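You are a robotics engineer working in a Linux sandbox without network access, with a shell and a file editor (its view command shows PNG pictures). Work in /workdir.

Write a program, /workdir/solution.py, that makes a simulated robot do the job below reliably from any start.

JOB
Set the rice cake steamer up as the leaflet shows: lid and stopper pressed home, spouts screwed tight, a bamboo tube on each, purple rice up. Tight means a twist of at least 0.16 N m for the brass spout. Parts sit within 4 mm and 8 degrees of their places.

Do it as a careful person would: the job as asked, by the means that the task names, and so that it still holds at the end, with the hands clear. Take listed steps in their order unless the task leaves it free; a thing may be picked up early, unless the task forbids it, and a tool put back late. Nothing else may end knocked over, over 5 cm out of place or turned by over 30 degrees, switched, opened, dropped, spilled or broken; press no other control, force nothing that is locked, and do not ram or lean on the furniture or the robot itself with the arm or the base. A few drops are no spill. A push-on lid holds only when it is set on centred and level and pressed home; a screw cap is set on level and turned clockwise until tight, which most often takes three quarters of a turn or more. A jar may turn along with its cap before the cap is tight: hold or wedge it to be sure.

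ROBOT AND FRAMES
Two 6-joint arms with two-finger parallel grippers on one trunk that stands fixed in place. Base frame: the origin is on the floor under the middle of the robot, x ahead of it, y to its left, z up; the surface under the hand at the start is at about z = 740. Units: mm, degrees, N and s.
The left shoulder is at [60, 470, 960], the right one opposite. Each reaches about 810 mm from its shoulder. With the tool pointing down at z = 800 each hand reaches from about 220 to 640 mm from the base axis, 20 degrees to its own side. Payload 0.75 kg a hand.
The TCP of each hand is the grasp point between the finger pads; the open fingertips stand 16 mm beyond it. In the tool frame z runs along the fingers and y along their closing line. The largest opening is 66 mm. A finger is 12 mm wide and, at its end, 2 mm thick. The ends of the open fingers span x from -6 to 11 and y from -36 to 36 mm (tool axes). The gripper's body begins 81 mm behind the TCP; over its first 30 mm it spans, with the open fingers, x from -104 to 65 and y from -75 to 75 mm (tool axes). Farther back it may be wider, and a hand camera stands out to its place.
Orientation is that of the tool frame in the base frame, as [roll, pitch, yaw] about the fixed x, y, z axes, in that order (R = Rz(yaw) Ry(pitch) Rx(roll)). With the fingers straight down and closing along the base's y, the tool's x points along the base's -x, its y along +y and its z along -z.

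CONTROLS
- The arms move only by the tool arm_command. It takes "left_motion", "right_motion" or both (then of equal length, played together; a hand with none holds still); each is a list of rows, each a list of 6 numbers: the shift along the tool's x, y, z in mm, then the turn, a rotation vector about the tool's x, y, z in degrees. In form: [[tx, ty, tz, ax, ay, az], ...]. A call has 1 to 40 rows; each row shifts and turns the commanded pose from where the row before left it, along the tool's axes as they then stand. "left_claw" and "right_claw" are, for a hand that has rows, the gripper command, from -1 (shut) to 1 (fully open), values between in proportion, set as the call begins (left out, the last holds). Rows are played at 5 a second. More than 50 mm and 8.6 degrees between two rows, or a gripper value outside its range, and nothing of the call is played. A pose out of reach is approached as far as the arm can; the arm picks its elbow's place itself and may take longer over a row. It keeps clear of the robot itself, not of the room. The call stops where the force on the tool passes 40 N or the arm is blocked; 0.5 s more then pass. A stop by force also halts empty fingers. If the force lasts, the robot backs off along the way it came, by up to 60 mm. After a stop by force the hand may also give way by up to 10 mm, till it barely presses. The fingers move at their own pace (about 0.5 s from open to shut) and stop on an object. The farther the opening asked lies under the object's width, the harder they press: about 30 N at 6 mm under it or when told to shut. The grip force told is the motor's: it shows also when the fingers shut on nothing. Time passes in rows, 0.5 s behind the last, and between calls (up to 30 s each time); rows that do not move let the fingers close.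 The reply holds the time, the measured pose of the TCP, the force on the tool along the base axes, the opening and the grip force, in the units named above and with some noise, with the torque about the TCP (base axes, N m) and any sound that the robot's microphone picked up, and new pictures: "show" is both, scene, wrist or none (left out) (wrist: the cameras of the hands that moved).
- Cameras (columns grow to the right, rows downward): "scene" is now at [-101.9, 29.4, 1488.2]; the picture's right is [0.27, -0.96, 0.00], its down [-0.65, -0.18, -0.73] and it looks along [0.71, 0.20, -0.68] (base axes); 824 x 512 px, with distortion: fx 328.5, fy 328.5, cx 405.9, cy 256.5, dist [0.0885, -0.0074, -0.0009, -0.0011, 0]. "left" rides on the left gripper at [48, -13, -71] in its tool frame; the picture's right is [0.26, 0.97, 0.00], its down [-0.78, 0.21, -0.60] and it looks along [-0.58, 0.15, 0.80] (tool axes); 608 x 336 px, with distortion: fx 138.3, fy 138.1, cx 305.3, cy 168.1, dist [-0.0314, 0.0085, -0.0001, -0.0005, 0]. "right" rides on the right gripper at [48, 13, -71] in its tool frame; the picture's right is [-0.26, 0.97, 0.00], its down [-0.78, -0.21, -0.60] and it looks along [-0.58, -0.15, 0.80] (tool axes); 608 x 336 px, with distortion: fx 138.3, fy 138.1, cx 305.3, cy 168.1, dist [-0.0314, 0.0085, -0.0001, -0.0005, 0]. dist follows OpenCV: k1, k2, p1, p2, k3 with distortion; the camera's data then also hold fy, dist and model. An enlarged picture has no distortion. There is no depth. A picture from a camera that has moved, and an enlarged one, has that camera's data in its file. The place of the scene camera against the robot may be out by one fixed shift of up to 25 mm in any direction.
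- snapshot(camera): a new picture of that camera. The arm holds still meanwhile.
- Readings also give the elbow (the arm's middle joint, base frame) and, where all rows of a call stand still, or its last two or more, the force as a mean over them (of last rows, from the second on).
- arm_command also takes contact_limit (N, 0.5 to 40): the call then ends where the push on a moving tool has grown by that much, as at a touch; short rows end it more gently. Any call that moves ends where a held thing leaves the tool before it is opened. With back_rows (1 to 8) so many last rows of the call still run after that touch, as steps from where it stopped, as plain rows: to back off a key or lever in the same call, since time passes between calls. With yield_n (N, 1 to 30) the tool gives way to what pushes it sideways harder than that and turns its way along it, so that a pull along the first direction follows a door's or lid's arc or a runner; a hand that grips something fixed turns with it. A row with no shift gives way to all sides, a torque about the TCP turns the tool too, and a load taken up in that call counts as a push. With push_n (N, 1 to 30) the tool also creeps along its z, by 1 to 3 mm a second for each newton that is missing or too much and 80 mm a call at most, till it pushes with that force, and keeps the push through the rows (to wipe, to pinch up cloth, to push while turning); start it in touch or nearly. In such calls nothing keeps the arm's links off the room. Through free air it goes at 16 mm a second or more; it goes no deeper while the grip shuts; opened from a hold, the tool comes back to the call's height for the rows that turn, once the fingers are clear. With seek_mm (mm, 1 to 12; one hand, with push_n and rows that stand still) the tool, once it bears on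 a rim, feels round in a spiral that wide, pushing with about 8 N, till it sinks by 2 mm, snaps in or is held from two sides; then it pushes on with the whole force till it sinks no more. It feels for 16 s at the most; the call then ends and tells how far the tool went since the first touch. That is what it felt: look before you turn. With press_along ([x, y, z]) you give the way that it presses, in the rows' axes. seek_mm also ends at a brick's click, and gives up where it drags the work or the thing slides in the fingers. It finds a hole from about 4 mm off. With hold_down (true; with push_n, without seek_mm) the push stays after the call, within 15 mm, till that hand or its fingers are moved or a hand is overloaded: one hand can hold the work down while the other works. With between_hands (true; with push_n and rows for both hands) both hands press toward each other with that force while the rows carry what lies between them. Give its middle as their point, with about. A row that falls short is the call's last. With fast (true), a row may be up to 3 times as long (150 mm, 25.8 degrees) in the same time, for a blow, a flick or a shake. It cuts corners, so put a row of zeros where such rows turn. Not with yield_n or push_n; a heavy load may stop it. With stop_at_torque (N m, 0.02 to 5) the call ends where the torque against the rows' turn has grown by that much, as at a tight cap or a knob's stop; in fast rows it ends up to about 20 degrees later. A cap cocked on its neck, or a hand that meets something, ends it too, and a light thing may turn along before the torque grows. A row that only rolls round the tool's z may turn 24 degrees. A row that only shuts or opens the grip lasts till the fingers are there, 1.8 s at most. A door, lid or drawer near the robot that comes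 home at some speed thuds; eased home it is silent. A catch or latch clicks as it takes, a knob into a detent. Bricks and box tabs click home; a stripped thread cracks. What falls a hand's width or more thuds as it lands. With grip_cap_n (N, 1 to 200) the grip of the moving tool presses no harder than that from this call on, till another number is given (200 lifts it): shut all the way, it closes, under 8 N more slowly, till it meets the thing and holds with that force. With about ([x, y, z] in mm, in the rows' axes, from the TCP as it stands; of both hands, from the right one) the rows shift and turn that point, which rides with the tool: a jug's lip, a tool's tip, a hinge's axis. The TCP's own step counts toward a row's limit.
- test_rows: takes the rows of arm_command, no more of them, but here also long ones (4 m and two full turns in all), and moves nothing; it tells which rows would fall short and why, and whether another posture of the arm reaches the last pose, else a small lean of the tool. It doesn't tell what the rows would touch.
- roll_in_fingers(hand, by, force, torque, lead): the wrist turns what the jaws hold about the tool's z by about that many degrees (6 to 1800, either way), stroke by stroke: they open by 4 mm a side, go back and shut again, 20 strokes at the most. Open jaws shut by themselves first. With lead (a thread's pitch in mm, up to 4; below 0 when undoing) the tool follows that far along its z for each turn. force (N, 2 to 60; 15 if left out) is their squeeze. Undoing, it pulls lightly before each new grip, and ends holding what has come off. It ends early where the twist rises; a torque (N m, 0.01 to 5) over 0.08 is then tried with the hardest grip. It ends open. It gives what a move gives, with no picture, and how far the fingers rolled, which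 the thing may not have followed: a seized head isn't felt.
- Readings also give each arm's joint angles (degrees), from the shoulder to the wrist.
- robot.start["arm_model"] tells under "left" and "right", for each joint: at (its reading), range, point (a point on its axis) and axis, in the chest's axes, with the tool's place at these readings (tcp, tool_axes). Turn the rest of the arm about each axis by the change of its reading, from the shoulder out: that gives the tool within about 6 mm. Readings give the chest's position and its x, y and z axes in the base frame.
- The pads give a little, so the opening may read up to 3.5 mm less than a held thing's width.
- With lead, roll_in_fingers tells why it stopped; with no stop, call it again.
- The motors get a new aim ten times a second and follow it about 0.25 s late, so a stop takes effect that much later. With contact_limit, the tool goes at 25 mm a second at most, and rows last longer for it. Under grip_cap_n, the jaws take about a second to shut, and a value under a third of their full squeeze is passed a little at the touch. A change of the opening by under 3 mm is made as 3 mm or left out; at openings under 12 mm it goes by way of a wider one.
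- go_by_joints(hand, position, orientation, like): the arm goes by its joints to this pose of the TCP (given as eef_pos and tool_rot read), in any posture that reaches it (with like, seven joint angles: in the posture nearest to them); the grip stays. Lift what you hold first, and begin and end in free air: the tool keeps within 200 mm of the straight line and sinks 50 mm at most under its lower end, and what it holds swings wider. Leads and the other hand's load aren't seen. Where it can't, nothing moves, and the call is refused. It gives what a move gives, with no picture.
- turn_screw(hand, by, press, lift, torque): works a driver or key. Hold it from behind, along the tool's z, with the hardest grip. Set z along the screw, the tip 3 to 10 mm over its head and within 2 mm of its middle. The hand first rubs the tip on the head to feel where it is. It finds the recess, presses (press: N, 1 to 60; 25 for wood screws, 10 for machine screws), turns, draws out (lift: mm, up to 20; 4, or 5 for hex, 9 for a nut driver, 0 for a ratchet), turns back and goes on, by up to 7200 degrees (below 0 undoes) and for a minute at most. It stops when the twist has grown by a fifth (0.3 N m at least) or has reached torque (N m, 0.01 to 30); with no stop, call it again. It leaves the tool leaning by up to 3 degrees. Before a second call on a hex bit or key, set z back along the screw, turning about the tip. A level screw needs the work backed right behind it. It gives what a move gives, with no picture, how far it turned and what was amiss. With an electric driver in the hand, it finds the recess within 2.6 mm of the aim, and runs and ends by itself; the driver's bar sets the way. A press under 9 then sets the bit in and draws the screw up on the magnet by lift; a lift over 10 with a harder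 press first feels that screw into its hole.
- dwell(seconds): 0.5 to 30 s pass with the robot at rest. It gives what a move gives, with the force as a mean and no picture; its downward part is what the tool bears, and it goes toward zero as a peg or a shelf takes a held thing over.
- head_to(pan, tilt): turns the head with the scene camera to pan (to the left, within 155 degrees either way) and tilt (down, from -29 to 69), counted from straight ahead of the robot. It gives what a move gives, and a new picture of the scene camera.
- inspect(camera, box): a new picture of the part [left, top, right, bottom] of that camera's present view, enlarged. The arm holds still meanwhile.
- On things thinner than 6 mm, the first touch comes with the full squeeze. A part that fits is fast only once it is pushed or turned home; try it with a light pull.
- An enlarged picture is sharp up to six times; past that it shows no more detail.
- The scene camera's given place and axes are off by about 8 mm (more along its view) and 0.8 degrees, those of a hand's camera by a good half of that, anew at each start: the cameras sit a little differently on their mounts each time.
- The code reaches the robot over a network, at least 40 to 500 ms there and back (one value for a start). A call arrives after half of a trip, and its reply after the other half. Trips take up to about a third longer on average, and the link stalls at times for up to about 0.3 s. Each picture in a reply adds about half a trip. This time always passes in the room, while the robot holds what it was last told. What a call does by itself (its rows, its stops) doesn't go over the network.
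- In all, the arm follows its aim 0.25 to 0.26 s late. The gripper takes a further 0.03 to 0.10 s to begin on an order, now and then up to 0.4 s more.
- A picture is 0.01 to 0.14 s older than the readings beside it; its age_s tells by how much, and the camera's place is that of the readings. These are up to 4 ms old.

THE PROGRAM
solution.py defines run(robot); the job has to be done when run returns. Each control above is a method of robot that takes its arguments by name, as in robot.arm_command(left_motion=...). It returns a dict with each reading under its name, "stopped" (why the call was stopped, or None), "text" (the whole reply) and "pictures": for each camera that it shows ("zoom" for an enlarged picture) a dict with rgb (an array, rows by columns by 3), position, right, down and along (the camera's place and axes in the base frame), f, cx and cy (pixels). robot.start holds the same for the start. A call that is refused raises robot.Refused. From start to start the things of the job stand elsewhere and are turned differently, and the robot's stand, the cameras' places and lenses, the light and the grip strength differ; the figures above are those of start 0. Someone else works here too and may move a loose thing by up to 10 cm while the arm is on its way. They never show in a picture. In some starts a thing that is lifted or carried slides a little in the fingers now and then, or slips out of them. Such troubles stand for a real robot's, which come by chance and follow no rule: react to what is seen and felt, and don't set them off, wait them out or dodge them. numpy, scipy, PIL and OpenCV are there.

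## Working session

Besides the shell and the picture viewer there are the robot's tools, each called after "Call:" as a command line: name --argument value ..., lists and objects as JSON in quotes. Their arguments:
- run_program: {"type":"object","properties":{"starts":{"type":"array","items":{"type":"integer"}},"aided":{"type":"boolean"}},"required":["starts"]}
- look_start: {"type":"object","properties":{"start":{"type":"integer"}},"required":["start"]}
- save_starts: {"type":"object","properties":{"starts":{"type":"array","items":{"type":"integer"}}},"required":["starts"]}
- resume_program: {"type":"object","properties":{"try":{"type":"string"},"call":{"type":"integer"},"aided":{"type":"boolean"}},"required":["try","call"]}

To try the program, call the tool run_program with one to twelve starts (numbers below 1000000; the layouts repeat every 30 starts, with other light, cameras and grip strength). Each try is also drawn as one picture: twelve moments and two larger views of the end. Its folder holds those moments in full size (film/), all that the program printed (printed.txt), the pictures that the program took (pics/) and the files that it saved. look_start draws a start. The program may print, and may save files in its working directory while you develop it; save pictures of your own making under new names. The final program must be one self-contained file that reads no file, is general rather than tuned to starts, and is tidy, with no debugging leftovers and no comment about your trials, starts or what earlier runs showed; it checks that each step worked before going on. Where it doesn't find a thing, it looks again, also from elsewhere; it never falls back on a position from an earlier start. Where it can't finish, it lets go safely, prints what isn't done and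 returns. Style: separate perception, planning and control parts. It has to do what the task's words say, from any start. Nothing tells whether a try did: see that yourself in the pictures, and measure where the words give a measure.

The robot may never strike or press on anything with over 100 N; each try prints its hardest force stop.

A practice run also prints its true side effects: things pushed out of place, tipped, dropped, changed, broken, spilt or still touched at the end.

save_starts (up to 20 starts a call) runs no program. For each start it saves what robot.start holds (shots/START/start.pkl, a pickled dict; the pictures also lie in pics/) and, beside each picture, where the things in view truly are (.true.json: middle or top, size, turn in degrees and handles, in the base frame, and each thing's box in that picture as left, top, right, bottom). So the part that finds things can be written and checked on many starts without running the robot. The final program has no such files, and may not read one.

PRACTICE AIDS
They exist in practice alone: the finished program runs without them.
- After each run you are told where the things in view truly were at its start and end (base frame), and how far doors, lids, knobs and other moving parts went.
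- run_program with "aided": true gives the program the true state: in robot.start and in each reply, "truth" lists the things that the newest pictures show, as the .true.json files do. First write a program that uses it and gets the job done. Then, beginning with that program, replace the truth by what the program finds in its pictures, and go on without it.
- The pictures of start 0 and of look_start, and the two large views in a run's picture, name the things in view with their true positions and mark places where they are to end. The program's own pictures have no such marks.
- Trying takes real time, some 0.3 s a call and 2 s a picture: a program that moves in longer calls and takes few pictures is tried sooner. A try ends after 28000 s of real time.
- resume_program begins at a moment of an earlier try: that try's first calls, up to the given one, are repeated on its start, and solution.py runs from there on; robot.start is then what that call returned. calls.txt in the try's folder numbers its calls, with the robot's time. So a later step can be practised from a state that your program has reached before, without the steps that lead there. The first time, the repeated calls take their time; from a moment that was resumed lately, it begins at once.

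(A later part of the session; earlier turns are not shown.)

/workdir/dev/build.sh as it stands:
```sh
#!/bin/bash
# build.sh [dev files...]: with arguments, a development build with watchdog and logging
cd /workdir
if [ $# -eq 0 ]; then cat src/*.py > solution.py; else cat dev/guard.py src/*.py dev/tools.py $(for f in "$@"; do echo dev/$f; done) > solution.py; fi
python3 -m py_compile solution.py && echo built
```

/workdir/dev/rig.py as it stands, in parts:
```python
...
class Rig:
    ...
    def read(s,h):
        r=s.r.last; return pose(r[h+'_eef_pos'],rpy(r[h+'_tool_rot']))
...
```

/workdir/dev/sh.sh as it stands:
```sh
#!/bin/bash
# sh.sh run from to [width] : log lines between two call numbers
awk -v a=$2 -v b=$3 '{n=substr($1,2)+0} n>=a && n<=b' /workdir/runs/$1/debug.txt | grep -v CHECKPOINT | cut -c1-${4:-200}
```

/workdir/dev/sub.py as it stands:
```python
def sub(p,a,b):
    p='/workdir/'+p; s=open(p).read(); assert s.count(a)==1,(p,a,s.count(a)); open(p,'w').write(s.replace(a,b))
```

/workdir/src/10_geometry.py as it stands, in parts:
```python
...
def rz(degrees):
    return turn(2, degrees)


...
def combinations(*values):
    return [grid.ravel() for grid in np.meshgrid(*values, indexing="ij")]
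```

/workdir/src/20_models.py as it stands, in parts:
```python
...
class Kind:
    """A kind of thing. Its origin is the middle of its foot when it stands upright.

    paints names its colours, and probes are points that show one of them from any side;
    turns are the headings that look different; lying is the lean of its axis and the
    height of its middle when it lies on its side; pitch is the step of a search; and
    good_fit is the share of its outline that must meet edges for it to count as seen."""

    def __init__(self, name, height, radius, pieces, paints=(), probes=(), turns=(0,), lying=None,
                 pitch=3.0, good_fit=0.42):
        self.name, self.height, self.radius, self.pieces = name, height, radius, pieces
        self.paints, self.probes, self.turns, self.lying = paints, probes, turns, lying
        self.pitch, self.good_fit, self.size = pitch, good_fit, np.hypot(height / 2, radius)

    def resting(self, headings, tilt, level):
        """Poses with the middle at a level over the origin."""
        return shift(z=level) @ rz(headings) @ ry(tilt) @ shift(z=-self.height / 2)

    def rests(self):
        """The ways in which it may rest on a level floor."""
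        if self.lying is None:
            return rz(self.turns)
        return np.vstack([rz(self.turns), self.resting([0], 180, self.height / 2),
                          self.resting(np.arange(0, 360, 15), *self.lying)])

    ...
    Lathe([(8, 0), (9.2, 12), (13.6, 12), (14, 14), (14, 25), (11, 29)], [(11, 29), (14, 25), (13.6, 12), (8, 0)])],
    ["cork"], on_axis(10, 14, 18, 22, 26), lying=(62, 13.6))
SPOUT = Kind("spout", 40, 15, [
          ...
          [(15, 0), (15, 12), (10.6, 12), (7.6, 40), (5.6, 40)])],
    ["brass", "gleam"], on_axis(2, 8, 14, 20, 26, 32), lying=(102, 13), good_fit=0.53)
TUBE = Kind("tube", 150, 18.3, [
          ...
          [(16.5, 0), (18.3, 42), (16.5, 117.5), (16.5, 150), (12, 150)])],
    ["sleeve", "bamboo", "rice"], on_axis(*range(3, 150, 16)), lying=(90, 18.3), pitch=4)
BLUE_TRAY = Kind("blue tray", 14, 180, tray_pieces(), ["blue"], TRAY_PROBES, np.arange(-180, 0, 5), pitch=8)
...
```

```bash
cd /workdir; cat src/50_control.py src/60_job.py
```

```text
# ========================================================================= control

def claw_for(gap):
    return float(np.clip(2 * gap / FULL_GAP - 1, -1, 1))


class Arm:
    """Drives one soft arm. The aim is set ahead of the wanted posture by the joints' sag and friction."""
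    FRICTION = np.array([0.2, 1.07, 0.52, 0.25, 0.3, 0.33])     # degrees of lag in either direction
    SAG = np.array([0, -0.19, -0.08, 0, 0, 0])                  # degrees per N m of the arm's weight
    STIFFNESS = np.array([4.0, 4.9, 7.5, 3.0, 3.2, 0.28])       # N m per degree
    WRIST = [3, 4]

    def __init__(self, robot, world, side):
        self.robot, self.world, self.side, self.hand = robot, world, side, world.hands[side]
        self.aim, self.aim_known = self.hand.posture.q + self.sag(self.hand.posture.q), False
        self.lag = np.array([-self.FRICTION, self.FRICTION])     # learnt lag when going back and forth

    def sag(self, q):
        return self.SAG * gravity_torques(self.side, q)

    def reading(self, name):
        return np.array(self.world.reply[f"{self.side}_{name}"])

    @property
    def lead(self):
        """How far the aim has to leave its resting place before a joint follows."""
        return (self.lag[1] - self.lag[0]) / 2

    def point(self, local):
        return apply(self.hand.pose, [local])[0]

    def resting_aim(self, q):
        return q + self.sag(q) + self.lag.mean(0)

    def as_read(self, joints):
        return joints - self.hand.posture.deviation(joints)

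    def anchor(self):
        """Sets the aim anew where it is not known exactly. The hand has to be in free air."""
        self.aim, self.aim_known = self.resting_aim(self.hand.posture.q), True
        T, q = tool_pose(self.side, self.aim), self.aim * np.where(np.isin(range(6), (0, 3, 5)), -SIDES[self.side], 1)
        self.world.note(self.robot.go_by_joints(
            hand=self.side, position=T[:3, 3].tolist(), like=np.insert(q, 2, 0).tolist(),
            orientation=Rotation.from_matrix(T[:3, :3]).as_euler("xyz", degrees=True).tolist()))

    def play(self, aims, gap=None, **options):
        """Plays aims (joint angles), five a second; gives the reason if the robot stopped early."""
        rows, ends = [], []
        for aim in aims:
            last = ends[-1] if ends else self.aim
            step = to_step(inv(tool_pose(self.side, last)) @ tool_pose(self.side, aim))
            count = 1 + int(max(norm(step[:3]) / 46, norm(step[3:]) / 8, np.abs(aim - last).max() / 8))
            for end in np.linspace(last, aim, count + 1)[1:]:
                rows.append(to_step(inv(tool_pose(self.side, last)) @ tool_pose(self.side, end)).tolist())
                ends.append(last := end)
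        if gap is not None:
            options[self.side + "_claw"] = claw_for(gap)
        size = int(np.ceil(len(rows) / np.ceil(len(rows) / 40)))
        for first in range(0, len(rows), size):
            reply = self.robot.arm_command(**{self.side + "_motion": rows[first:first + size]}, **options)
            self.world.note(reply)
            if reply["stopped"]:
                self.aim, self.aim_known = self.resting_aim(self.hand.posture.q), False
                return reply["stopped"]
            self.aim = ends[first:first + size][-1]
        return None

    def follow(self, path, speed=150.0, gap=None, learn=True):
        """Runs along true joint postures at about that speed, and comes to rest without pressing."""
        start = self.hand.posture.q
        path = self.timed(np.array([start] + [self.as_read(joints) for joints in path]), speed)
        ways = np.clip(np.diff(path, axis=0) * (len(path) - 1) / (0.12 * self.lead), -1, 1)
        aims = [self.resting_aim(q) + way * self.lead for q, way in zip(path[1:], ways)]
        stopped = self.play(aims + [aims[-1], self.resting_aim(path[-1])], gap)
        if stopped:
            raise Setback(f"the {self.side} arm was stopped: {stopped}")
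        if learn and self.aim_known:
            moved = (np.abs(ways[-1]) == 1) & (np.abs(path[-1] - start) > 0.15 * self.lead)
            short = np.clip(0.6 * (path[-1] - self.hand.posture.q), -0.3, 0.3)
            self.lag[(ways[-1] > 0).astype(int), range(6)] += moved * short
            self.lag[1] = np.maximum(self.lag[1], self.lag[0] + 0.4 * self.FRICTION)

    def timed(self, path, speed):
        """Resamples a path at five postures a second, easing in and out."""
        tools = tool_pose(self.side, path)
        lengths = np.max([norm(np.diff(tools[:, :3, 3], axis=0)), 4.5 * np.abs(np.diff(path, axis=0)).max(1)], 0)
        along = np.r_[0, np.cumsum(lengths + 1e-6)]
        count = int(along[-1] / (speed / 5))
        count += 1 + min(3, count + int(along[-1] > 4))
        paces = np.minimum(np.minimum(np.arange(count) + 1, count - np.arange(count)), 3)
        stations = np.r_[0, np.cumsum(paces)] / paces.sum() * along[-1]
        return np.array([np.interp(stations, along, column) for column in path.T]).T

    def straight_path(self, T):
        step = to_step(inv(self.hand.pose) @ T)
        path = self.hand.joints_for(between(self.hand.pose, T, 2 + int(max(norm(step[:3]) / 5, norm(step[3:]) / 2))))
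        if joint_room(path).min() < min(joint_room(self.hand.joints) - 1, -8) or path[:, 2].min() < 15 \
                or np.abs(np.diff(path, axis=0, prepend=[self.hand.joints])).max() > 30:
            raise Setback(f"out of the {self.side} arm's reach")
        return path

    def line(self, T, speed=60.0, gap=None, learn=True):
        self.follow(self.straight_path(T), speed, gap, learn)

    def settle(self, T, tolerance=1.5):
        """Goes to a nearby pose in free air and corrects until it is reached."""
        for _ in range(4):
            step = to_step(inv(self.hand.pose) @ T)
            if norm(step[:3]) < tolerance and norm(step[3:]) < tolerance:
                break
            self.line(T, 40)

    def bend(self, joints, free, point, wanted, axes=(0, 1)):
        """Changes only some joints, so that a point of the tool frame gets to a place along some base axes."""
        steps, axes = np.eye(6)[free], list(axes)
        for _ in range(2):
            places = apply(self.hand.pose_at(np.vstack([joints, joints + steps])), [point])[:, 0, axes]
            J, error = (places[1:] - places[0]).T, wanted[axes] - places[0]
            joints = joints + np.linalg.solve(J.T @ J + 0.3 * np.eye(len(free)), J.T @ error) @ steps
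        return joints

    def trim(self, point, wanted, tolerance=0.4):
        """Brings a point of the tool frame over a place by the wrist, whose joints hardly stick."""
        for _ in range(5):
            if norm((wanted - self.point(point))[:2]) < tolerance:
                break
            step = self.bend(self.hand.joints, self.WRIST, point, wanted) - self.hand.joints
            self.play([self.aim + np.clip(0.85 * step, -1, 1)])

    def dip(self, point, wanted, tolerance=1.0):
        """Lowers or raises a point of the tool frame to a place, step by step, or until it meets something.
        The elbow, whose play would lead it aside, keeps its aim."""
        start, unloaded, shoulder_only = self.point(point)[2], self.reading("force")[2], np.eye(6)[1]
        way, asked = np.sign(wanted[2] - start), 0.0
        for _ in range(12):
            height = self.point(point)[2]
            behind, resistance = asked - way * (height - start), way * (unloaded - self.reading("force")[2])
            if way * (wanted[2] - height) < tolerance or behind > 14 or (behind > 3 and resistance > 5):
                break
            rise = min(abs(wanted[2] - height), 6.0)
            station = np.r_[wanted[:2], height + way * rise]
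            step = self.bend(self.hand.joints, [1, *self.WRIST], point, station, (0, 1, 2)) - self.hand.joints
            taut = self.aim - way * self.lead * shoulder_only * (asked == 0)
            self.play([taut + step / 2, taut + step, taut + step])
            asked += rise
        if asked:
            self.play([self.aim + (self.resting_aim(self.hand.posture.q) - self.aim) * shoulder_only])

    def swivel(self, point, rolls, offsets=0.0, **options):
        """Rolls the tool about a point of its frame, and moves that point sideways, by the wrist alone."""
        start, stations = self.hand.joints, self.point(point) + np.zeros((len(rolls), 3)) + offsets
        path = np.array([self.bend(start + roll * np.eye(6)[5], self.WRIST, point, station)
                         for roll, station in zip(rolls, stations)]) - start
        leads = self.lead * np.clip(np.diff(path, axis=0, prepend=0) / 0.03, -1, 1) * np.isin(range(6), self.WRIST)
        return self.play([*(self.aim + path + leads), self.aim + path[-1], self.aim + path[-1]], **options)

    def roll_to(self, point, angle):
        """Rolls the last joint to an angle, about a point of the tool frame."""
        by = angle - self.hand.posture.q[5]
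        self.swivel(point, np.linspace(0, by, 2 + int(abs(by) / 7.5))[1:])

    def stir(self, point, radius):
        """Moves a point of the tool frame round a level spiral and back to its middle."""
        phase = np.linspace(0, 1, 33)[1:]
        radii = radius * np.minimum(phase / 0.6, np.minimum(1, (1 - phase) / 0.1))
        self.swivel(point, 0 * phase, radii[:, None] * rz(1080 * phase)[:, :3, 0])

    def press(self, force):
        """Pushes straight down with a force on what the hand bears on; gives the reason if the robot stopped."""
        frames = joint_frames(self.side, self.hand.joints)
        twists = joint_torques(frames, frames[-1][:3, 3], -force * UP) / self.STIFFNESS
        aim = self.resting_aim(self.hand.posture.q) + twists + np.clip(2 * twists, -self.lead, self.lead)
        return self.play([*np.linspace(self.aim, aim, 4)[1:], aim, aim, aim])

    def relax(self):
        self.play(np.linspace(self.aim, self.resting_aim(self.hand.posture.q), 3)[1:])

    def grip(self, gap):
        self.play([self.aim] * 3, gap)
        return self.hand.gap



# ============================================================================= job

class Job:
    """The leaflet's steps in their order. What to do next is always read off the belief."""
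    MOST_STEPS, MOST_SETBACKS = 80, 20

    def __init__(self, robot):
        self.world, self.troubles = World(robot), (Setback, robot.Refused, ValueError)
        self.surveyor, self.planner = Surveyor(self.world), Planner(self.world)
        self.workers = {side: Worker(robot, self.world, self.planner, side) for side in SIDES}
        self.unsure, self.inspected, self.calibrated = True, False, False

    def run(self):
        setbacks = 0
        for _ in range(self.MOST_STEPS):
            try:
                if self.unsure:
                    self.take_stock()
                if self.advance():
                    self.inspected, self.planner.variety = False, 0.0
                elif self.inspected:
                    print("The steamer is set up.")
                    return
                else:
                    self.unsure = True
            except self.troubles as problem:
                print("Setback:", problem)
                setbacks, self.unsure = setbacks + 1, True
                self.planner.variety = min(self.planner.variety + 1.0, 4.0)
                if setbacks > self.MOST_SETBACKS:
                    break
        self.give_up()

    def advance(self):
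        """Does the next step; tells whether there was one."""
        lid = self.world.one(LID)
        if not lid.fitted:
            self.close_lid(lid, self.world.one(BOILER))
            return True
        studs = sorted(STUDS, key=lambda stud: -norm(apply(lid.pose, [[*stud, 0]])[0] - shoulder("right")))
        sockets = [Place(lid, shift(*stud, LID_TOP) @ rz(ALL_ROUND), STUD_TOP - LID_TOP) for stud in studs]
        open_sockets = [socket for socket in sockets if not getattr(self.seated(SPOUT, socket, 8), "fitted", False)]
        if open_sockets:
            if not self.pull_closer(lid, open_sockets):
                self.fit_spout(lid, min(open_sockets, key=lambda socket: self.seated(SPOUT, socket, 8) is None))
            return True
        cork = self.world.one(CORK)
        if not cork.fitted:
            self.push_fit(cork, Place(lid, shift(z=LID.height - CORK_PLUG) @ rz(ALL_ROUND), CORK_PLUG))
            return True
        nozzles = [Place(lid, shift(z=NUT_TOP) @ socket.poses, SPOUT.height - NUT_TOP) for socket in sockets]
        tubes = [self.seated(TUBE, nozzle, 3.5) for nozzle in nozzles]
        for tube in self.world.all(TUBE):
            tube.fitted = tube in tubes
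            if tube.fitted:
                tube.attach(lid)
        if None in tubes:
            self.fit_tube(nozzles[tubes.index(None)])
        return None in tubes

    def seated(self, kind, place, height):
        """The thing of a kind that stands at a place, at most so high over it."""
        for thing in self.world.all(kind):
            offset = place.offset(thing)
            if norm(offset[:2]) < 4 and -6 < offset[2] < height and lean(thing.pose) < 8 and not self.holder(thing):
                return thing
        return None

    def holder(self, thing):
        return next((worker for worker in self.workers.values() if worker.hand.held is thing), None)

    def loose(self, kind):
        things = [thing for thing in self.world.all(kind) if not thing.fitted]
        if not things:
            raise Setback(f"a {kind.name} is not to be seen")
        return things

    def use(self, side):
        """One arm works at a time; the other keeps out of the way."""
        self.workers[opposite(side)].park()
        return self.workers[side]

    def take_stock(self):
        """Clears the view, checks all that is known and searches for what is not."""
        for worker in self.workers.values():
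            worker.withdraw()
        if self.world.head is None:
            self.world.aim_head()
        self.surveyor.survey()
        if not self.calibrated:
            self.use("right").calibrate([*self.world.all(GREEN_TRAY), self.world.one(BOILER)])
            self.use("left").calibrate([self.world.one(BOILER), *self.world.all(LID)])
            self.calibrated = True
        for thing in self.world.things:
            if thing.guessed:
                self.search_at(thing.middle, thing)
                thing.guessed = False
        for point in self.surveyor.hiding_places():
            if any(self.surveyor.missing(kind) for kind in (LID, *SMALL)):
                self.search_at(point)
        self.unsure, self.inspected = False, True

    def search_at(self, point, guess=None):
        """Searches round a point with the camera of a free hand. A thing that is only guessed has to be found anew."""
        for side in sorted(SIDES, key=lambda side: -SIDES[side] * point[1]):
            view = self.use(side).peer(point) if self.world.hands[side].held is None else None
            if view is not None:
                if guess is not None:
                    guess.lost = True
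                self.surveyor.find_fallen_lid(view, point)
                self.surveyor.find_small([view], 450)
                return

    def fetch(self, things, place, sides, grips=None):
        """Gets one of some things into a hand that can put it at a place, clearing the way first where need be.
        Gives the worker that holds it."""
        for side, worker in self.workers.items():
            if worker.hand.held in things and worker.sure_hold and np.isfinite(worker.placing_costs(place).min()):
                return self.use(side)
            if worker.hand.held is not None:
                self.use(side).put_aside()
        for side in sides:
            worker = self.use(side)
            for _ in range(6):
                plan = self.planner.next_move(worker.hand, things, place, grips)
                if not plan:
                    break
                worker.take(plan)
                worker.lift()
                if plan.place is place:
                    return worker
                worker.set_down(plan.place)
        raise Setback(f"there is no way to take the {things[0].kind.name}")

    def push_fit(self, thing, place):
        """Sets a thing into its place, lets go of it, and presses it home. Only its snap counts as proof."""
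        if not (self.world.heard("snap") and self.seated(thing.kind, place, 6)):
            worker = self.fetch([thing], place, ("left", "right"))
            self.world.sounds.clear()
            worker.insert(place, 3, 3)
            worker.back_off()
            if not worker.press_home(thing):
                self.use(opposite(worker.side)).press_home(thing)
        if not self.world.heard("snap"):
            raise Setback(f"the {thing.kind.name} does not snap home")
        self.world.seat(thing, place)

    def close_lid(self, lid, boiler):
        """Puts the lid on as drawn, with a stud square to the handles, and presses it home."""
        studs = np.c_[STUDS, np.zeros(3)]
        heading = min((0, 60), key=lambda a: self.planner.boiler_move(apply(boiler.pose @ rz(a), studs))[1])
        poses = shift(z=LID_SEAT) @ rz(heading + np.arange(0, 360, 120))
        self.push_fit(lid, Place(boiler, poses, BOILER.height - LID_SEAT))

    def pull_closer(self, lid, sockets):
        """Slides the boiler nearer if the hand could not stand upright over a stud; tells whether it did."""
        studs = np.array([socket.targets[0, :3, 3] for socket in sockets])
        if norm((studs - shoulder("left"))[:, :2]).max() < UPRIGHT_REACH + 4:
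            return False
        move = self.planner.boiler_move(studs)[0]
        if norm(move) < 10:
            return False
        for side, worker in self.workers.items():
            if worker.hand.held is not None:
                self.use(side).put_aside()
        worker = self.use("left")
        plan = self.planner.plan(worker.hand, lid, Place(None, shift(*move)[None] @ lid.pose))
        if not plan:
            raise Setback("the boiler is out of reach")
        worker.take(plan)
        worker.drag(move)
        worker.back_off()
        worker.sight(lid, 30)
        return True

    def fit_spout(self, lid, socket):
        """Screws a spout onto a stud. Only the left hand can stand upright over the studs,
        so the right one first sets the spout down on the lid, between them."""
        left, spout = self.workers["left"], self.seated(SPOUT, socket, 8)
        if spout is not None:
            plan = self.planner.plan(self.use("left").hand, spout, None, [NUT_GRIP])
            if not plan:
                raise Setback("the spout on its stud is out of reach")
            left.reach(spout, NUT_GRIP, plan.grasp)
        else:
            ready = [spout for spout in self.loose(SPOUT) if self.ready(spout, socket)]
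            if not ready:
                gaps = rz([30, 150, 270]) @ shift(52, 0, LID_TOP)
                gaps = gaps[norm((lid.pose @ gaps)[:, :2, 3] - shoulder("left")[:2]) < UPRIGHT_REACH + 6]
                place = Place(lid, (gaps[:, None] @ rz(ALL_ROUND)).reshape(-1, 4, 4))
                self.fetch(self.loose(SPOUT), place, ("right", "left")).set_down(place)
                self.use("left")
                return
            spout = self.fetch(ready, socket, ("left",), [NUT_GRIP]).insert(socket, 5, 2.5)
        left.screw(spout, socket)

    def ready(self, spout, socket):
        """Whether the left hand has a spout by its nut, or can take it so."""
        left = self.workers["left"]
        if self.holder(spout):
            return self.holder(spout) is left and left.grip is NUT_GRIP and left.sure_hold
        return spout.upright and bool(self.planner.plan(left.hand, spout, socket, [NUT_GRIP]))

    def fit_tube(self, nozzle):
        worker = self.fetch(self.loose(TUBE), nozzle, ("right", "left"))
        tube = worker.insert(nozzle, 0, 8)
        worker.back_off()
        worker.sight(tube)

    def give_up(self):
        """Puts down what is held, clears the hands, and tells what is not done."""
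        for worker in self.workers.values():
            for action in (worker.withdraw, worker.put_aside, worker.park):
                try:
                    action()
                except self.troubles as problem:
                    print("Setback:", problem)
        for kind in (LID, SPOUT, CORK, TUBE):
            fitted = sum(thing.fitted for thing in self.world.known if thing.kind is kind)
            if fitted < Surveyor.CENSUS[kind]:
                print(f"Not done: {kind.name}, {fitted} of {Surveyor.CENSUS[kind]} fitted.")


def run(robot):
    Job(robot).run()
```

```bash
cd /workdir; cat src/55_skills.py; cat src/10_geometry.py
```

```text
class Worker:
    """One arm's skills: going somewhere, taking a thing, and putting it in its place."""
    EMPTY = 10.0                # shut fingers that are nearer together than this hold nothing
    STROKE = 160.0              # the last joint rolls between minus and plus this angle when it screws
    # Twist (N m; the job asks for 0.16) and the push (N) that keeps the boiler from turning along, try by try.
    FINAL_STROKES = ((0.22, 8), (0.2, 11), (0.2, 5), (0.18, 8))

    def __init__(self, robot, world, planner, side):
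        self.world, self.planner, self.side = world, planner, side
        self.arm, self.hand = Arm(robot, world, side), world.hands[side]
        self.grip, self.sure_hold = None, False     # the last grip; whether its thing was last seen as it was gripped

    def route(self, T, gap=None):
        if not self.arm.aim_known:
            self.arm.anchor()
        return self.planner.route(self.hand, self.hand.joints_for(T), max(gap or 0.0, self.hand.gap))

    def travel(self, T, gap=None):
        self.arm.follow(self.route(T, gap), gap=gap)

    def approach(self, goal, thing, gap=None):
        """Travels to a goal near a thing, and makes sure on the way that the thing is still there."""
        path = self.route(goal(), gap)
        far = np.flatnonzero(norm(self.hand.pose_at(path)[:, :3, 3] - goal()[:3, 3]) > 90)
        if thing is not None and len(far) > 1:
            self.arm.follow(path[:far[-1] + 1], gap=gap)
            self.sight(thing, 30)
            path = self.route(goal(), gap)
        self.arm.follow(path, gap=gap)

    def park(self):
        """Goes out of the way and out of the scene camera's view. A held thing keeps its lean."""
        spot = shift(290, 450 * SIDES[self.side], 1060)
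        if self.hand.held is None:
            T = spot @ tool_down()
        else:
            attitude = shift(*-self.hand.pose[:3, 3]) @ self.hand.pose
            xs, headings = combinations([0, 60, 120, 180], ALL_ROUND)
            tools = spot @ shift(xs, -60 * SIDES[self.side]) @ rz(headings) @ attitude
            costs = self.planner.cost(self.hand, tools[:, None], self.hand.gap) + xs / 100
            T = tools[costs.argmin()] if np.isfinite(costs.min()) else self.hand.pose
        if norm(to_step(inv(self.hand.pose) @ T)) > 30:
            self.travel(T)

    def withdraw(self):
        """Gets clear after a setback. What is still held stays in the fingers."""
        self.arm.relax()
        if self.hand.held is not None and self.hand.gap < self.EMPTY:
            self.let_go().lost = True
        if self.hand.held is None and self.grip is not None and self.hand.gap < self.grip.opening - 3:
            self.arm.grip(self.grip.opening)
        if self.hand.held is not None or self.planner.clearance(self.hand, self.hand.joints, self.hand.gap) < 15:
            self.draw_back()
        self.park()

    def draw_back(self):
        """Draws the empty hand back along its fingers, or lifts what it holds, as far as the arm reaches."""
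        away = self.hand.pose @ shift(z=-HOVER) if self.hand.held is None else shift(z=LIFT) @ self.hand.pose
        tools = between(self.hand.pose, away, 8)
        for T in tools[joint_room(self.hand.joints_for(tools)) > -5][-1:]:
            self.arm.line(T, learn=False)

    def calibrate(self, things):
        """Learns how the arm and its camera truly stand from its own fingers and from views of some things."""
        for roll in (50, 50, -150, -50):
            if self.world.look(self.side, [self.hand.fingers], 10, least=0.8):
                break
            self.travel(self.hand.pose @ rz(roll))
        else:
            raise Setback(f"the {self.side} camera does not show its fingers")
        for thing in things:
            self.peer(thing.middle, 400)

    def peer(self, point, margin=130.0):
        """Takes the hand's camera to where it sees a point well; gives the view, if there is such a place."""
        T = self.planner.viewpoint(self.hand, point)
        if T is None:
            return None
        self.travel(T)
        view = self.world.view(self.side, point[None], margin)
        self.world.register(view, [thing for thing in self.world.all(BOILER, LID, *SMALL, *FLAT) if not thing.guessed])
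        return view

    def sight(self, thing, margin=20.0):
        """Looks at a thing with the hand's camera, or else the head's. It is given up if it fits in neither."""
        tried = False
        for name in (self.side, "scene"):
            if self.world.shown(self.world.expected_view(name), thing) > 0.25:
                tried = True
                if thing in self.world.look(name, [thing], margin, self.world.all(BOILER, LID, *SMALL)):
                    return
        if tried:
            (thing.chain[-1] if thing.fitted else thing).lost = True
            raise Setback(f"the {thing.kind.name} is not where it was")

    def in_hand(self):
        """The held thing's pose in the tool frame."""
        return inv(self.hand.pose) @ self.hand.held.pose

    def over(self, place, height):
        """The tool pose that has the held thing at some height over its place."""
        return shift(z=height) @ place.targets[0] @ inv(self.in_hand())

    def reach(self, thing, grip, grasp):
        """Brings the open fingers round a thing."""
        self.grip = grip
        self.approach(lambda: thing.pose @ grasp @ shift(z=-HOVER), thing, grip.opening)
        for back in (HOVER, HOVER / 2):
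            self.arm.settle(thing.pose @ grasp @ shift(z=-back), 3.0)
            self.sight(thing)
        self.arm.line(thing.pose @ grasp)
        self.arm.settle(thing.pose @ grasp)

    def squeeze(self, thing):
        gap = self.arm.grip(0)
        if abs(gap + 1 - self.grip.width) > 3.5:
            thing.doubt([4, 4, 1, 2, 2, 5], shift(*thing.middle))
            raise Setback(f"the fingers closed to {gap:.0f} mm on the {thing.kind.name}")

    def take(self, plan):
        """Grips a thing. If it is fitted to another, that one is held by it."""
        thing = plan.thing
        self.reach(thing, plan.grip, plan.grasp)
        self.squeeze(thing)
        self.hand.held = thing.chain[-1] if thing.fitted else thing
        self.hand.held.rest = self.hand.held.pose
        self.hand.held.attach(self.hand.tool)
        self.hand.held.doubt([1, 4, 1, 4, 2, 4], self.hand.pose)
        for height, sigma in ((self.grip.height, 0.3), (self.grip.height + 20, 0.5)):
            across = apply(inv(self.grip.tool), on_axis(height))[0, 1]
            self.world.expect(thing, height, 1, across, sigma, self.hand.tool)

    def lift(self):
        self.draw_back()
        self.check_hold()

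    def check_hold(self):
        """Sees how the thing sits in the fingers now; it may have slid."""
        if not self.see_hold():
            raise Setback(f"the {self.hand.held.kind.name} is not as it was in the fingers")

    def see_hold(self):
        thing, seen = self.hand.held, False
        for camera, slide, least in ((self.side, 2, 0.55), (self.side, 7, 0.0), ("scene", 2, 0.0)):
            if self.hand.gap > self.EMPTY and not seen:
                thing.doubt([slide, 0.2, slide, 0.5, 2 * slide, 0.5], self.hand.pose)
                seen = bool(self.world.look(camera, [thing], 5 * slide, least=least))
        self.sure_hold = seen and self.hand.gap > self.grip.width - 6
        return self.sure_hold

    def placing_costs(self, place):
        tools = place.targets @ inv(self.in_hand())
        return self.planner.placing_costs(self.hand, tools, self.grip.opening, place.entry, margin=-3)

    def carry(self, place):
        """Carries the held thing to over a place; gives the one of its poses that was chosen."""
        costs, goals = self.placing_costs(place), self.hand.joints_for(place.targets @ inv(self.in_hand()))
        if not np.isfinite(costs.min()):
            raise Setback(f"the {self.hand.held.kind.name} cannot be placed as it is held")
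        place = place.only((costs + norm(goals - self.hand.joints) / 150).argmin())
        self.approach(lambda: self.over(place, place.entry + OVER), place.base)
        return place

    def lower(self, place, height):
        self.arm.dip(self.in_hand()[:3, 3], place.targets[0, :3, 3] + height * UP)

    def set_down(self, place):
        """Carries the held thing to a level place and lets it go there, once it rests."""
        place = self.carry(place)
        seen = self.see_hold()
        if self.hand.gap < self.EMPTY:
            raise Setback(f"the {self.hand.held.kind.name} has left the fingers")
        if place.base is not None:
            self.sight(place.base)
        self.arm.line(self.over(place, 7 if seen else OVER), learn=False)
        self.lower(place, -1)
        thing = self.release(place)
        self.back_off()
        self.sight(thing)

    def put_aside(self):
        """Puts down what is held, in the way it rested before."""
        if (thing := self.hand.held) is not None:
            targets = self.planner.aside(self.hand, thing, thing.rest)
            self.set_down(Place(None, targets if len(targets) else thing.rest[None]))

    def align(self, place):
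        """Brings the held thing just over the mouth of its place, by sight."""
        thing, steamer = self.hand.held, self.world.group(place.base.chain[-1])
        self.check_hold()
        self.sight(place.base)
        self.arm.line(self.over(place, place.entry + 6), learn=False)
        thing.doubt([1, 0.1, 1, 0.2, 2, 0.2], self.hand.pose)
        self.world.look(self.side, [thing], 30, steamer)
        self.world.look("scene", [place.base, thing], 15, steamer)
        self.arm.settle(self.over(place, place.entry + 5), 3.0)
        self.arm.trim(self.in_hand()[:3, 3], place.targets[0, :3, 3])

    def insert(self, place, height, slack):
        """Carries the held thing to a place and lowers it into that, to some height over it. If it sticks
        on the rim it feels round, unless it is a tube, which that would tilt in the fingers."""
        place, thing = self.carry(place), self.hand.held
        for _ in range(3):
            self.align(place)
            self.lower(place, max(height, place.entry - 5))
            for radius in (0,) if thing.kind is TUBE else (0, 3, 5):
                if radius:
                    self.arm.press(3)
                    self.arm.stir(self.in_hand()[:3, 3], radius)
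                    self.arm.relax()
                if radius or place.offset(thing)[2] < place.entry - 3:
                    self.arm.dip(self.in_hand()[:3, 3], thing.pose[:3, 3] + (height - place.offset(thing)[2]) * UP)
                if place.offset(thing)[2] <= height + slack:
                    return self.release(place, height)
            self.arm.line(shift(z=place.entry + OVER - place.offset(thing)[2]) @ self.hand.pose, learn=False)
        raise Setback(f"the {thing.kind.name} does not go in")

    def press_home(self, thing):
        """Presses on a thing with the fingertips, harder and harder, until it snaps; tells whether it is in reach."""
        plan = self.planner.plan(self.hand, thing, None, PRESSES[thing.kind])
        if not plan:
            return False
        self.reach(thing, plan.grip, plan.grasp)
        spot = apply(thing.pose, on_axis(plan.grip.height))[0]
        self.arm.trim(plan.grip.pivot, spot, 1.0)
        self.arm.dip(plan.grip.pivot, spot - (STAND_OFF + 6) * UP)
        for force in (12, 18, 23, 28, 32, 36, 42):
            if self.world.heard("snap") or self.arm.press(force):
                break
        self.arm.relax()
        self.back_off()
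        return True

    def drag(self, move):
        """Slides the held boiler over the table, bearing a part of its weight."""
        boiler, start = self.hand.held, self.hand.pose
        try:
            self.arm.line(shift(*move, 6) @ start, 40, learn=False)
            self.arm.line(shift(*move, -1) @ start, 20, learn=False)
        finally:
            self.let_go()
            boiler.put(shift(*boiler.middle[:2], TABLE) @ rz(bearing(boiler.pose[:3, 0])), [5, 5, 0.5, 0.3, 0.3, 6])

    def let_go(self, base=None):
        """In the belief, the held thing no longer rides with the hand."""
        thing, self.hand.held = self.hand.held, None
        thing.attach(base)
        return thing

    def release(self, place, height=0.0):
        """Opens the fingers; the thing drops to some height over its place and rights itself."""
        thing = self.let_go(place.base)
        drop = max(place.offset(thing)[2] - height, 0.0)
        thing.T = shift(z=-drop) @ thing.T
        thing.doubt(np.array([1.5, 1.5, 2, 3, 3, 3]) * (1 + drop / 8), shift(*thing.pose[:3, 3]))
        self.arm.grip(self.grip.opening)
        return thing

    def back_off(self):
        if self.hand.gap < self.grip.opening - 3:
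            self.arm.grip(self.grip.opening)
        self.draw_back()

    def screw(self, spout, socket):
        """Turns a spout that sits between the open fingers clockwise, stroke by stroke, until it bears
        on its seat. It counts as tight only if a slow stroke with a fresh grip then meets the full twist."""
        bears, finals = False, list(self.FINAL_STROKES)
        for _ in range(14):
            if not bears:
                bears = self.stroke(spout, socket, np.linspace(-self.STROKE, self.STROKE, 44), 0.09, 4)[0]
                continue
            if not finals:
                break
            bears, clear = self.stroke(spout, socket, np.arange(0, 36, 3) - self.STROKE, *finals.pop(0))
            if bears and self.height_on_stud(spout, socket) > 3:
                self.stroke(spout, socket, np.linspace(self.STROKE, -self.STROKE, 44), 0.5, 0)
                bears = False
            elif bears and clear:
                self.world.seat(spout, socket)
                self.back_off()
                return
        raise Setback("the spout does not get tight")

    def height_on_stud(self, spout, socket):
        self.sight(spout, 45)
        offset = socket.offset(spout)
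        if norm(offset[:2]) > 4 or offset[2] > 9:
            raise Setback("the spout is not on its stud")
        return offset[2]

    def grip_nut(self, spout):
        """Shuts the fingers on the nut of a spout that stands between them; lower, if they meet its nozzle."""
        for lower in (0.0, 3.0):
            nut = apply(spout.pose, on_axis(NUT_GRIP.height + 0.4 - lower))[0]
            for _ in range(4):
                self.arm.trim(NUT_GRIP.pivot, nut, 0.7)
                if abs(self.arm.point(NUT_GRIP.pivot) - nut)[2] < 1.4:
                    break
                self.arm.dip(NUT_GRIP.pivot, nut)
            if self.arm.grip(0) > NUT_GRIP.width - 5:
                break
            self.arm.grip(NUT_GRIP.opening)
        self.squeeze(spout)

    def stroke(self, spout, socket, angles, torque, push):
        """Grips a spout by its nut and rolls the last joint through some angles while pressing down. Tells whether
        the twist reached a torque, and whether the fingertips were clear of the lid, where they would add to it."""
        self.arm.roll_to(NUT_GRIP.pivot, angles[0])
        self.height_on_stud(spout, socket)
        self.grip_nut(spout)
        self.arm.press(push)
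        stopped = self.arm.swivel(NUT_GRIP.pivot, angles[1:] - angles[0], stop_at_torque=torque)
        tips = apply(inv(socket.base.pose) @ self.hand.pose, finger_edges(self.hand.gap)[:, 0])
        self.arm.relax()
        self.arm.grip(NUT_GRIP.opening)
        if stopped:
            self.arm.anchor()
        spout.doubt([0.3, 0.3, 1.5, 1, 1, 0], shift(*spout.middle))
        spout.chain[-1].doubt([1.5, 1.5, 0, 0, 0, 1], shift(*spout.middle))
        return "torque" in (stopped or ""), tips[:, 2].min() > LID_TOP + 2
"""Sets up the rice cake steamer: lid, three spouts, stopper, three bamboo tubes.

The file has six parts: geometry, the models of the robot and of the things,
perception, planning, control, and the job itself. Units are mm, degrees, N and s;
a pose is a 4 x 4 matrix, and most helpers also take whole arrays of them.
"""
import itertools

import cv2
import numpy as np
from scipy.linalg import block_diag
from scipy.sparse.csgraph import dijkstra
from scipy.spatial import ConvexHull
from scipy.spatial.transform import Rotation


class Setback(Exception):
    """A step did not work; the caller may look again and repeat it."""


# ======================================================================== geometry

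UP = np.array([0.0, 0.0, 1.0])


def turn(axis, degrees):
    a = np.radians(np.asarray(degrees, float))
    T = np.zeros(a.shape + (4, 4)) + np.eye(4)
    i, j = (axis + 1) % 3, (axis + 2) % 3
    T[..., i, i] = T[..., j, j] = np.cos(a)
    T[..., j, i], T[..., i, j] = np.sin(a), -np.sin(a)
    return T


def rx(degrees):
    return turn(0, degrees)


def ry(degrees):
    return turn(1, degrees)


def rz(degrees):
    return turn(2, degrees)


def shift(x=0.0, y=0.0, z=0.0):
    p = np.stack(np.broadcast_arrays(x, y, z), -1)
    T = np.zeros(p.shape[:-1] + (4, 4)) + np.eye(4)
    T[..., :3, 3] = p
    return T


def inv(T):
    return np.linalg.inv(T)


def apply(T, points):
    return np.asarray(points, float) @ np.swapaxes(T[..., :3, :3], -1, -2) + T[..., None, :3, 3]


def norm(v):
    return np.linalg.norm(v, axis=-1)


def unit(v):
    return v / (norm(v)[..., None] + 1e-12)


def wrap(degrees, period=360.0):
    return (degrees + period / 2) % period - period / 2


def bearing(v):
    return np.degrees(np.arctan2(v[..., 1], v[..., 0]))


def lean(T):
    """Angle between a pose's z axis and the vertical."""
    return np.degrees(np.arccos(np.clip(T[..., 2, 2], -1, 1)))


def from_step(step):
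    """Pose of a shift followed by a rotation vector."""
    T = shift(*step[:3])
    T[:3, :3] = Rotation.from_rotvec(np.array(step[3:], float), degrees=True).as_matrix()
    return T


def to_step(T):
    return np.r_[T[:3, 3], Rotation.from_matrix(T[:3, :3]).as_rotvec(degrees=True)]


def cross_matrix(v):
    return np.cross(np.eye(3), v)


def adjoint(T):
    """Rewrites a small step along a pose's own axes as a step of the parent frame."""
    R = T[:3, :3]
    return np.block([[R, np.radians(cross_matrix(T[:3, 3]) @ R)], [np.zeros((3, 3)), R]])


def between(A, B, count):
    """Poses on the straight way from A (left out) to B."""
    step = to_step(inv(A) @ B)
    return np.array([A @ from_step(step * (i + 1) / count) for i in range(count)])


def combinations(*values):
    return [grid.ravel() for grid in np.meshgrid(*values, indexing="ij")]
```

```bash
cd /workdir; cat > /tmp/e.py <<'EOF'
exec(open('/workdir/dev/sub.py').read())
sub('src/20_models.py','''turns are the headings that look different; lying is the lean of its axis and the
    height of its middle when it lies on its side; pitch is the step of a search; and
    good_fit''','''turns are the headings that look different; lying holds the leans of its axis and the
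    height of its middle when it lies on its side; pitch is the step of a search; and
    good_fit''')
sub('src/20_models.py','''        return np.vstack([rz(self.turns), self.resting([0], 180, self.height / 2),
                          self.resting(np.arange(0, 360, 15), *self.lying)])''','''        leans, level = self.lying
        return np.vstack([rz(self.turns), self.resting([0], 180, self.height / 2),
                          self.resting(*combinations(np.arange(0, 360, 15), leans), level)])''')
sub('src/20_models.py','lying=(62, 13.6))','lying=([62, 90], 13.8))')
sub('src/20_models.py','lying=(102, 13),','lying=([102], 13),')
sub('src/20_models.py','lying=(90, 18.3),','lying=([90], 18.3),')
EOF
python3 /tmp/e.py; dev/build.sh; cat dev/quick.py; cat dev/lid.py; cat dev/guard.py; grep -n lying dev/*.py | head; dev/sh.sh 031_start102 114 122 200 | head -60
```

```text
built

_carry=Worker.carry; ST={'drop':{'stopper':1,'tube':0},'n':0}
RNG=[]
def carry(s,place):
    if not RNG: RNG.append(np.random.default_rng(int(abs(LOG[0].start['left_eef_pos'][0]*10+LOG[0].start['right_eef_pos'][1]*1000))))
    k=s.hand.held.kind.name
    if ST['drop'].get(k) and place.base is not None:
        ST['drop'][k]=0
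        pl=place.only(s.placing_costs(place).argmin()); path=s.route(s.over(pl,pl.entry+OVER))
        s.arm.follow(path[:int(len(path)*RNG[0].uniform(0,.8))+2]); where=s.hand.held.middle.round()
        s.arm.grip(s.grip.opening+10); time.sleep(1); s.arm.grip(0)
        raise Setback(f'injected drop of the {k} at {where}')
    return _carry(s,place)
Worker.carry=carry
class Quit(Exception): pass
def advance(s):
    say('STEP',brief(s.world)); checkpoint('job',s)
    lid=s.world.one(LID)
    if not lid.fitted: s.close_lid(lid,s.world.one(BOILER)); return True
    sockets=[Place(lid,shift(*stud,LID_TOP)@rz(ALL_ROUND),STUD_TOP-LID_TOP) for stud in STUDS]
    if s.pull_closer(lid,sockets): return True
    cork=s.world.one(CORK)
    if not cork.fitted:
        s.push_fit(cork,Place(lid,shift(z=LID.height-CORK_PLUG)@rz(ALL_ROUND),CORK_PLUG)); return True
    nozzle=Place(lid,shift(z=NUT_TOP)@sockets[2].poses,SPOUT.height-NUT_TOP)
    if 'home' not in ST:
        ST['drop']['tube']=1
        w=s.fetch(s.loose(TUBE),nozzle,('right','left')); ST['home']=w.hand.held.rest; ST['tube']=w.hand.held; w.carry(nozzle)
    if ST['tube'].lost: raise Setback('dropped tube not found')
    w=s.fetch([ST['tube']],nozzle,('right','left')); w.align(w.carry(nozzle))
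    o=min([o for o in LOG[0].truth if o['name']=='bamboo tube'],key=lambda o:norm(np.array(o['centre'])-w.hand.held.middle)); print('tube over the stud, true tilt',o['tilt'])
    raise Quit
Job.advance=advance
_es=ends_swapped
def ends_swapped(view,kind,T,b):
    r=_es(view,kind,T,b)
    if r: say('SWAPPED',kind.name,np.round(T[:3,3]),'lean %.0f'%lean(T))
    return r
_run2=run
def run(robot):
    try: _run2(robot)
    except Quit: pass
_sig.alarm(1800); Job.MOST_SETBACKS=7

_carry=Worker.carry; DONE=[]
def carry(s,place):
    if not DONE:
        DONE.append(1)
        rng=np.random.default_rng(int(abs(LOG[0].start['left_eef_pos'][0]*10+LOG[0].start['right_eef_pos'][1]*1000)))
        pl=place.only(s.placing_costs(place).argmin()); path=s.route(s.over(pl,pl.entry+OVER)); want=rng.uniform(35,150)
        d=norm((s.hand.pose_at(path)@s.in_hand())[:,:2,3]-pl.targets[0,:2,3]); k=np.flatnonzero(d<want)[0]
        s.arm.follow(path[:k+1]); where=s.hand.held.middle.round()
        s.arm.grip(s.grip.opening+10); time.sleep(1); s.arm.grip(0)
        raise Setback(f'injected drop of the lid at {where}, {d[k]:.0f} from the boiler')
    return _carry(s,place)
Worker.carry=carry
_ffl=Surveyor.find_fallen_lid; NV=[0]
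def ffl(s,view,point):
    if s.missing(LID):
        checkpoint('view',(s,view,point)); NV[0]+=1
    _ffl(s,view,point); versus(s.world,s.world.all(LID,BOILER))
    if NV[0]>=3 and s.missing(LID): raise Quit
Surveyor.find_fallen_lid=ffl
class Quit(Exception): pass
def fit_spout(s,*a): raise Quit
Job.fit_spout=Job.pull_closer=fit_spout
_run2=run
def run(robot):
    try: _run2(robot)
    except Quit: pass
_sig.alarm(1200)
import signal as _sig
def _late(*a): raise SystemExit('development watchdog: real-time budget used up')
_sig.signal(_sig.SIGALRM,_late); _sig.alarm(600)
dev/a1.py:24:    def lying(c,yaw):
dev/a1.py:27:    ims+=study(spout,dict(R=15,zn=12,r=10,zt=30,rt=7,H=40,rh=5,zm=35,rm=9),[R5+'057_zoom',R+'011_zoom',R5+'067_zoom',R+'011_zoom',R5+'061_zoom'],[S0,lying([449,-240,757],178),S0,S0,lying([604,-282,757],-92)],('R',),show=2,sig=[10,10,10,2,2,1],reach=70)
dev/p3.py:1:# offline: a thing lying anywhere; p3.py RUN ck kind seeds...
dev/p3.py:11:        T=shift(*w.floor(xy[None])[0])@kind.resting(rng.uniform(0,360),*((180,14.5) if os.environ.get("HEAD") else kind.lying)); b=kind.balls(); c=apply(T,b[:,:3])
[114 249s]  follow r [ 289.6 -449.9 1060.5] err [-0.4  0.2  0.8] [-0.1  0.1 -0. ] F [ 0.2 -0.1 -0.6] T [ 0.02 -0.05  0.02] gap 66.0 0.0
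[115 254s]  follow l [490.7 183.5 970.5] err [ 0.7 -1.6  0.5] [-0.2 -0.2 -0.1] F [-2.   1.8 -1.6] T [ 0.01 -0.09  0.01] gap 42.4 0.1
[116 254s]    match blue tray:0.78/35 d[-0.2 -1.3 -0.6 -0.1  0.1  0. ] boiler:0.48/88 d[-0.6 -0.1 -0.7  0.2  0.2  0.5] lid:0.66/135 d[ 0.7 -1.1 -1.6  0.2  0.1  0.1]
[116 254s]    match stopper:0.47/64 d[ 1.7  4.4  1.6 -1.5  0.6 -0.1]
[116 254s]    match stopper:0.36/76 d[0.1 1.7 2.9 2.6 0.7 0.2]
[116 254s]    match stopper:0.29/77 d[ 5.  -3.3  0.7 -0.2 -2.   0.1]
[116 254s]    match stopper:0.30/76 d[ 0.6  1.5  5.6 -0.4 -1.6  0. ]
[116 254s]    match stopper:0.16/64 d[-3.8 -1.3  4.9  0.4 -0.5  0. ]
[116 254s]    match stopper:0.47/64 d[ 1.7  4.4  1.6 -1.5  0.6 -0.1]
[116 254s]    match stopper:0.36/76 d[0.1 1.7 2.9 2.6 0.7 0.2]
[116 254s]    match stopper:0.29/77 d[ 5.  -3.3  0.7 -0.2 -2.   0.1]
[116 254s]    match stopper:0.30/76 d[ 0.6  1.5  5.6 -0.4 -1.6  0. ]
[116 254s]    match stopper:0.16/64 d[-3.8 -1.3  4.9  0.4 -0.5  0. ]
[116 254s]    match stopper:0.47/64 d[ 1.7  4.4  1.6 -1.5  0.6 -0.1]
[116 254s]    match stopper:0.36/76 d[0.1 1.7 2.9 2.6 0.7 0.2]
[116 254s]    match stopper:0.39/72 d[-0.1  0.3  1.8  1.4 -0.5 -0.5]
[116 254s]    match stopper:0.72/76 d[ 1.3  0.5  1.1 -7.4 -0.2  2.3]
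[116 254s]    match stopper:0.43/74 d[ 1.9  0.9 -2.8 -2.8  0.7  0.8]
[116 254s]    match stopper:0.34/71 d[ 2.5 -0.7 -2.5  0.2  1.5 -0.1]
[116 254s]    match stopper:0.33/73 d[ 0.3 -3.1 -0.1 -4.  -2.   1.3]
[116 254s] STOCK blu[478,331,746]l0 gre[507,-284,750]l1 boi[430,91,793]l0 lid[430,91,857]l0F lea[717,102,871]l1 tub[414,-259,818]l0 tub[571,-219,819]l0 tub[489,-352,820]l0 spo[445,-207,763]l0 spo[596,
[116 254s] STEP blu[478,331,746]l0 gre[507,-284,750]l1 boi[430,91,793]l0 lid[430,91,857]l0F lea[717,102,871]l1 tub[414,-259,818]l0 tub[571,-219,819]l0 tub[489,-352,820]l0 spo[445,-207,763]l0 spo[596,-
[116 254s] TAKE left stopper [529.34 168.46 753.5 ] cost 7.2 pitch 65 roll 0 h 19 aux True
[117 261s]  follow l [511.5 177.1 903.3] err [ 0.9  0.8 -0.6] [ 0.1 -0.1 -0.1] F [ 2.3 -1.5  0.1] T [0.02 0.04 0.01] gap 39.4 0.1
[118 261s]    match stopper:0.66/134 d[ 0.7 -0.7  0.2 -1.8 -1.   0.4]
[118 261s]    vs stopper true [526.0, 162.0, 754.0] y27 t62 err [ 3.5  6.2 -0.6] lean 61.1 y6
[119 265s]  follow l [531.1 186.6 812.8] err [-0.  -0.   1.1] [0.  0.  0.2] F [ 1.  -1.4  0.3] T [0.04 0.02 0.  ] gap 39.4 0.1
[120 265s]    match stopper:0.59/217 d[-1.4  0.  -0.4 -0.5  1.3  0.1]
[120 265s] PRINT Setback: the stopper is not where it was
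[122 272s]  follow l [ 289.7  450.  1059.1] err [-0.3  0.  -0.9] [-0.   0.1 -0.1] F [-0.2  0.4  0.8] T [-0.03  0.11 -0.03] gap 39.4 0.1
```

```bash
cd /workdir; ls runs/031_start102/pics | sed -n '1,200p' | tr '\n' ' ' | cut -c1-1500; cat dev/off.py | head -50; ls shots | head -40
```

```text
000_left.json 000_left.png 000_right.json 000_right.png 000_scene.json 000_scene.png 009_scene.json 009_scene.png 010_zoom.json 010_zoom.png 011_zoom.json 011_zoom.png 012_zoom.json 012_zoom.png 013_scene.json 013_scene.png 014_zoom.json 014_zoom.png 015_zoom.json 015_zoom.png 016_zoom.json 016_zoom.png 017_zoom.json 017_zoom.png 019_zoom.json 019_zoom.png 020_zoom.json 020_zoom.png 023_right.json 023_right.png 026_right.json 026_right.png 029_zoom.json 029_zoom.png 031_left.json 031_left.png 034_left.json 034_left.png 038_zoom.json 038_zoom.png 041_zoom.json 041_zoom.png 045_zoom.json 045_zoom.png 048_zoom.json 048_zoom.png 050_zoom.json 050_zoom.png 057_zoom.json 057_zoom.png 059_zoom.json 059_zoom.png 062_left.json 062_left.png 063_zoom.json 063_zoom.png 065_left.json 065_left.png 066_zoom.json 066_zoom.png 075_zoom.json 075_zoom.png 077_zoom.json 077_zoom.png 092_zoom.json 092_zoom.png 094_zoom.json 094_zoom.png 102_zoom.json 102_zoom.png 105_zoom.json 105_zoom.png 107_zoom.json 107_zoom.png 109_zoom.json 109_zoom.png 116_zoom.json 116_zoom.png 126_zoom.json 126_zoom.png 127_zoom.json 127_zoom.png 128_zoom.json 128_zoom.png 131_zoom.json 131_zoom.png 135_zoom.json 135_zoom.png 137_zoom.json 137_zoom.png 140_zoom.json 140_zoom.png 143_zoom.json 143_zoom.png 146_zoom.json 146_zoom.png 148_zoom.json 148_zoom.png 152_zoom.json 152_zoom.png 153_zoom.json 153_zoom.png 154_zoom.json 154_zoom.png 157_zoom.json 157_zoom.png 160_zoom.json 160_zoom.png 163_zoom.json 163_zoom.png 165
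import glob,json,pickle,sys,os
for f in sorted(glob.glob('/workdir/src/*.py')): exec(open(f).read())
exec(open('/workdir/dev/tools.py').read())
sys.path.insert(0,'/workdir/dev')
from PIL import Image
Match=_Match
def say(*a): pass
def loadpic(f):
    d=json.load(open(f[:-4]+'.json')); d={k:(np.array(v) if isinstance(v,list) else v) for k,v in d.items()}
    d['rgb']=np.array(Image.open(f).convert('RGB')); d['file']=f; return d
def loadlog(run):
    run=run if '/' in run else '/workdir/runs/'+run; L=[]
    with open(run+'/log.pkl','rb') as f:
        for _ in range(100000):
            try: L.append(pickle.load(f))
            except EOFError: break
    files=sorted(glob.glob(run+'/pics/*.png')); k=0; last=None
    for n,kw,d in L:
        if 'left_eef_pos' in d: last=d
        d['state']=last; names=list(d['pictures']); grp=files[k:k+len(names)]; k+=len(names)
        for nm in names:
            c=[f for f in grp if f.endswith(nm+'.png')]
            if c: d['pictures'][nm]['file']=c[0]
    return L
class Fixed:
    def __init__(s,T): s.pose=T
def plainview(f):
    p=loadpic(f); return View(p,Fixed(camera_pose(p)))
def overlay(view,items,z=1):
    im=cv2.resize((255*(view.rgb/255)**.75).astype(np.uint8),None,fx=z,fy=z,interpolation=cv2.INTER_CUBIC)
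    for k,T in items:
        o=Outline(view,k,T)
        if len(o):
            for u,v in ((o.at(T)[0]+.5)*z).astype(int): im[v,u]=(0,255,255)
    return im
def sheet(ims,cols,f='/workdir/viz/m.png'):
    h=max(i.shape[0] for i in ims); w=max(i.shape[1] for i in ims); rows=-(-len(ims)//cols); o=np.zeros((rows*h,cols*w,3),np.uint8)
    for k,i in enumerate(ims): o[k//cols*h:k//cols*h+i.shape[0],k%cols*w:k%cols*w+i.shape[1]]=i
    Image.fromarray(o).save(f)
def response(view,kind,T):
    o=Outline(view,kind,T); px,n,_=o.at(T); off,w=view.edges(px,n,3); return (w*np.exp(-.5*(off/1.2)**2)).max(1).mean()
0
1
10
11
12
13
14
15
16
17
18
19
2
3
4
5
6
7
8
9
```

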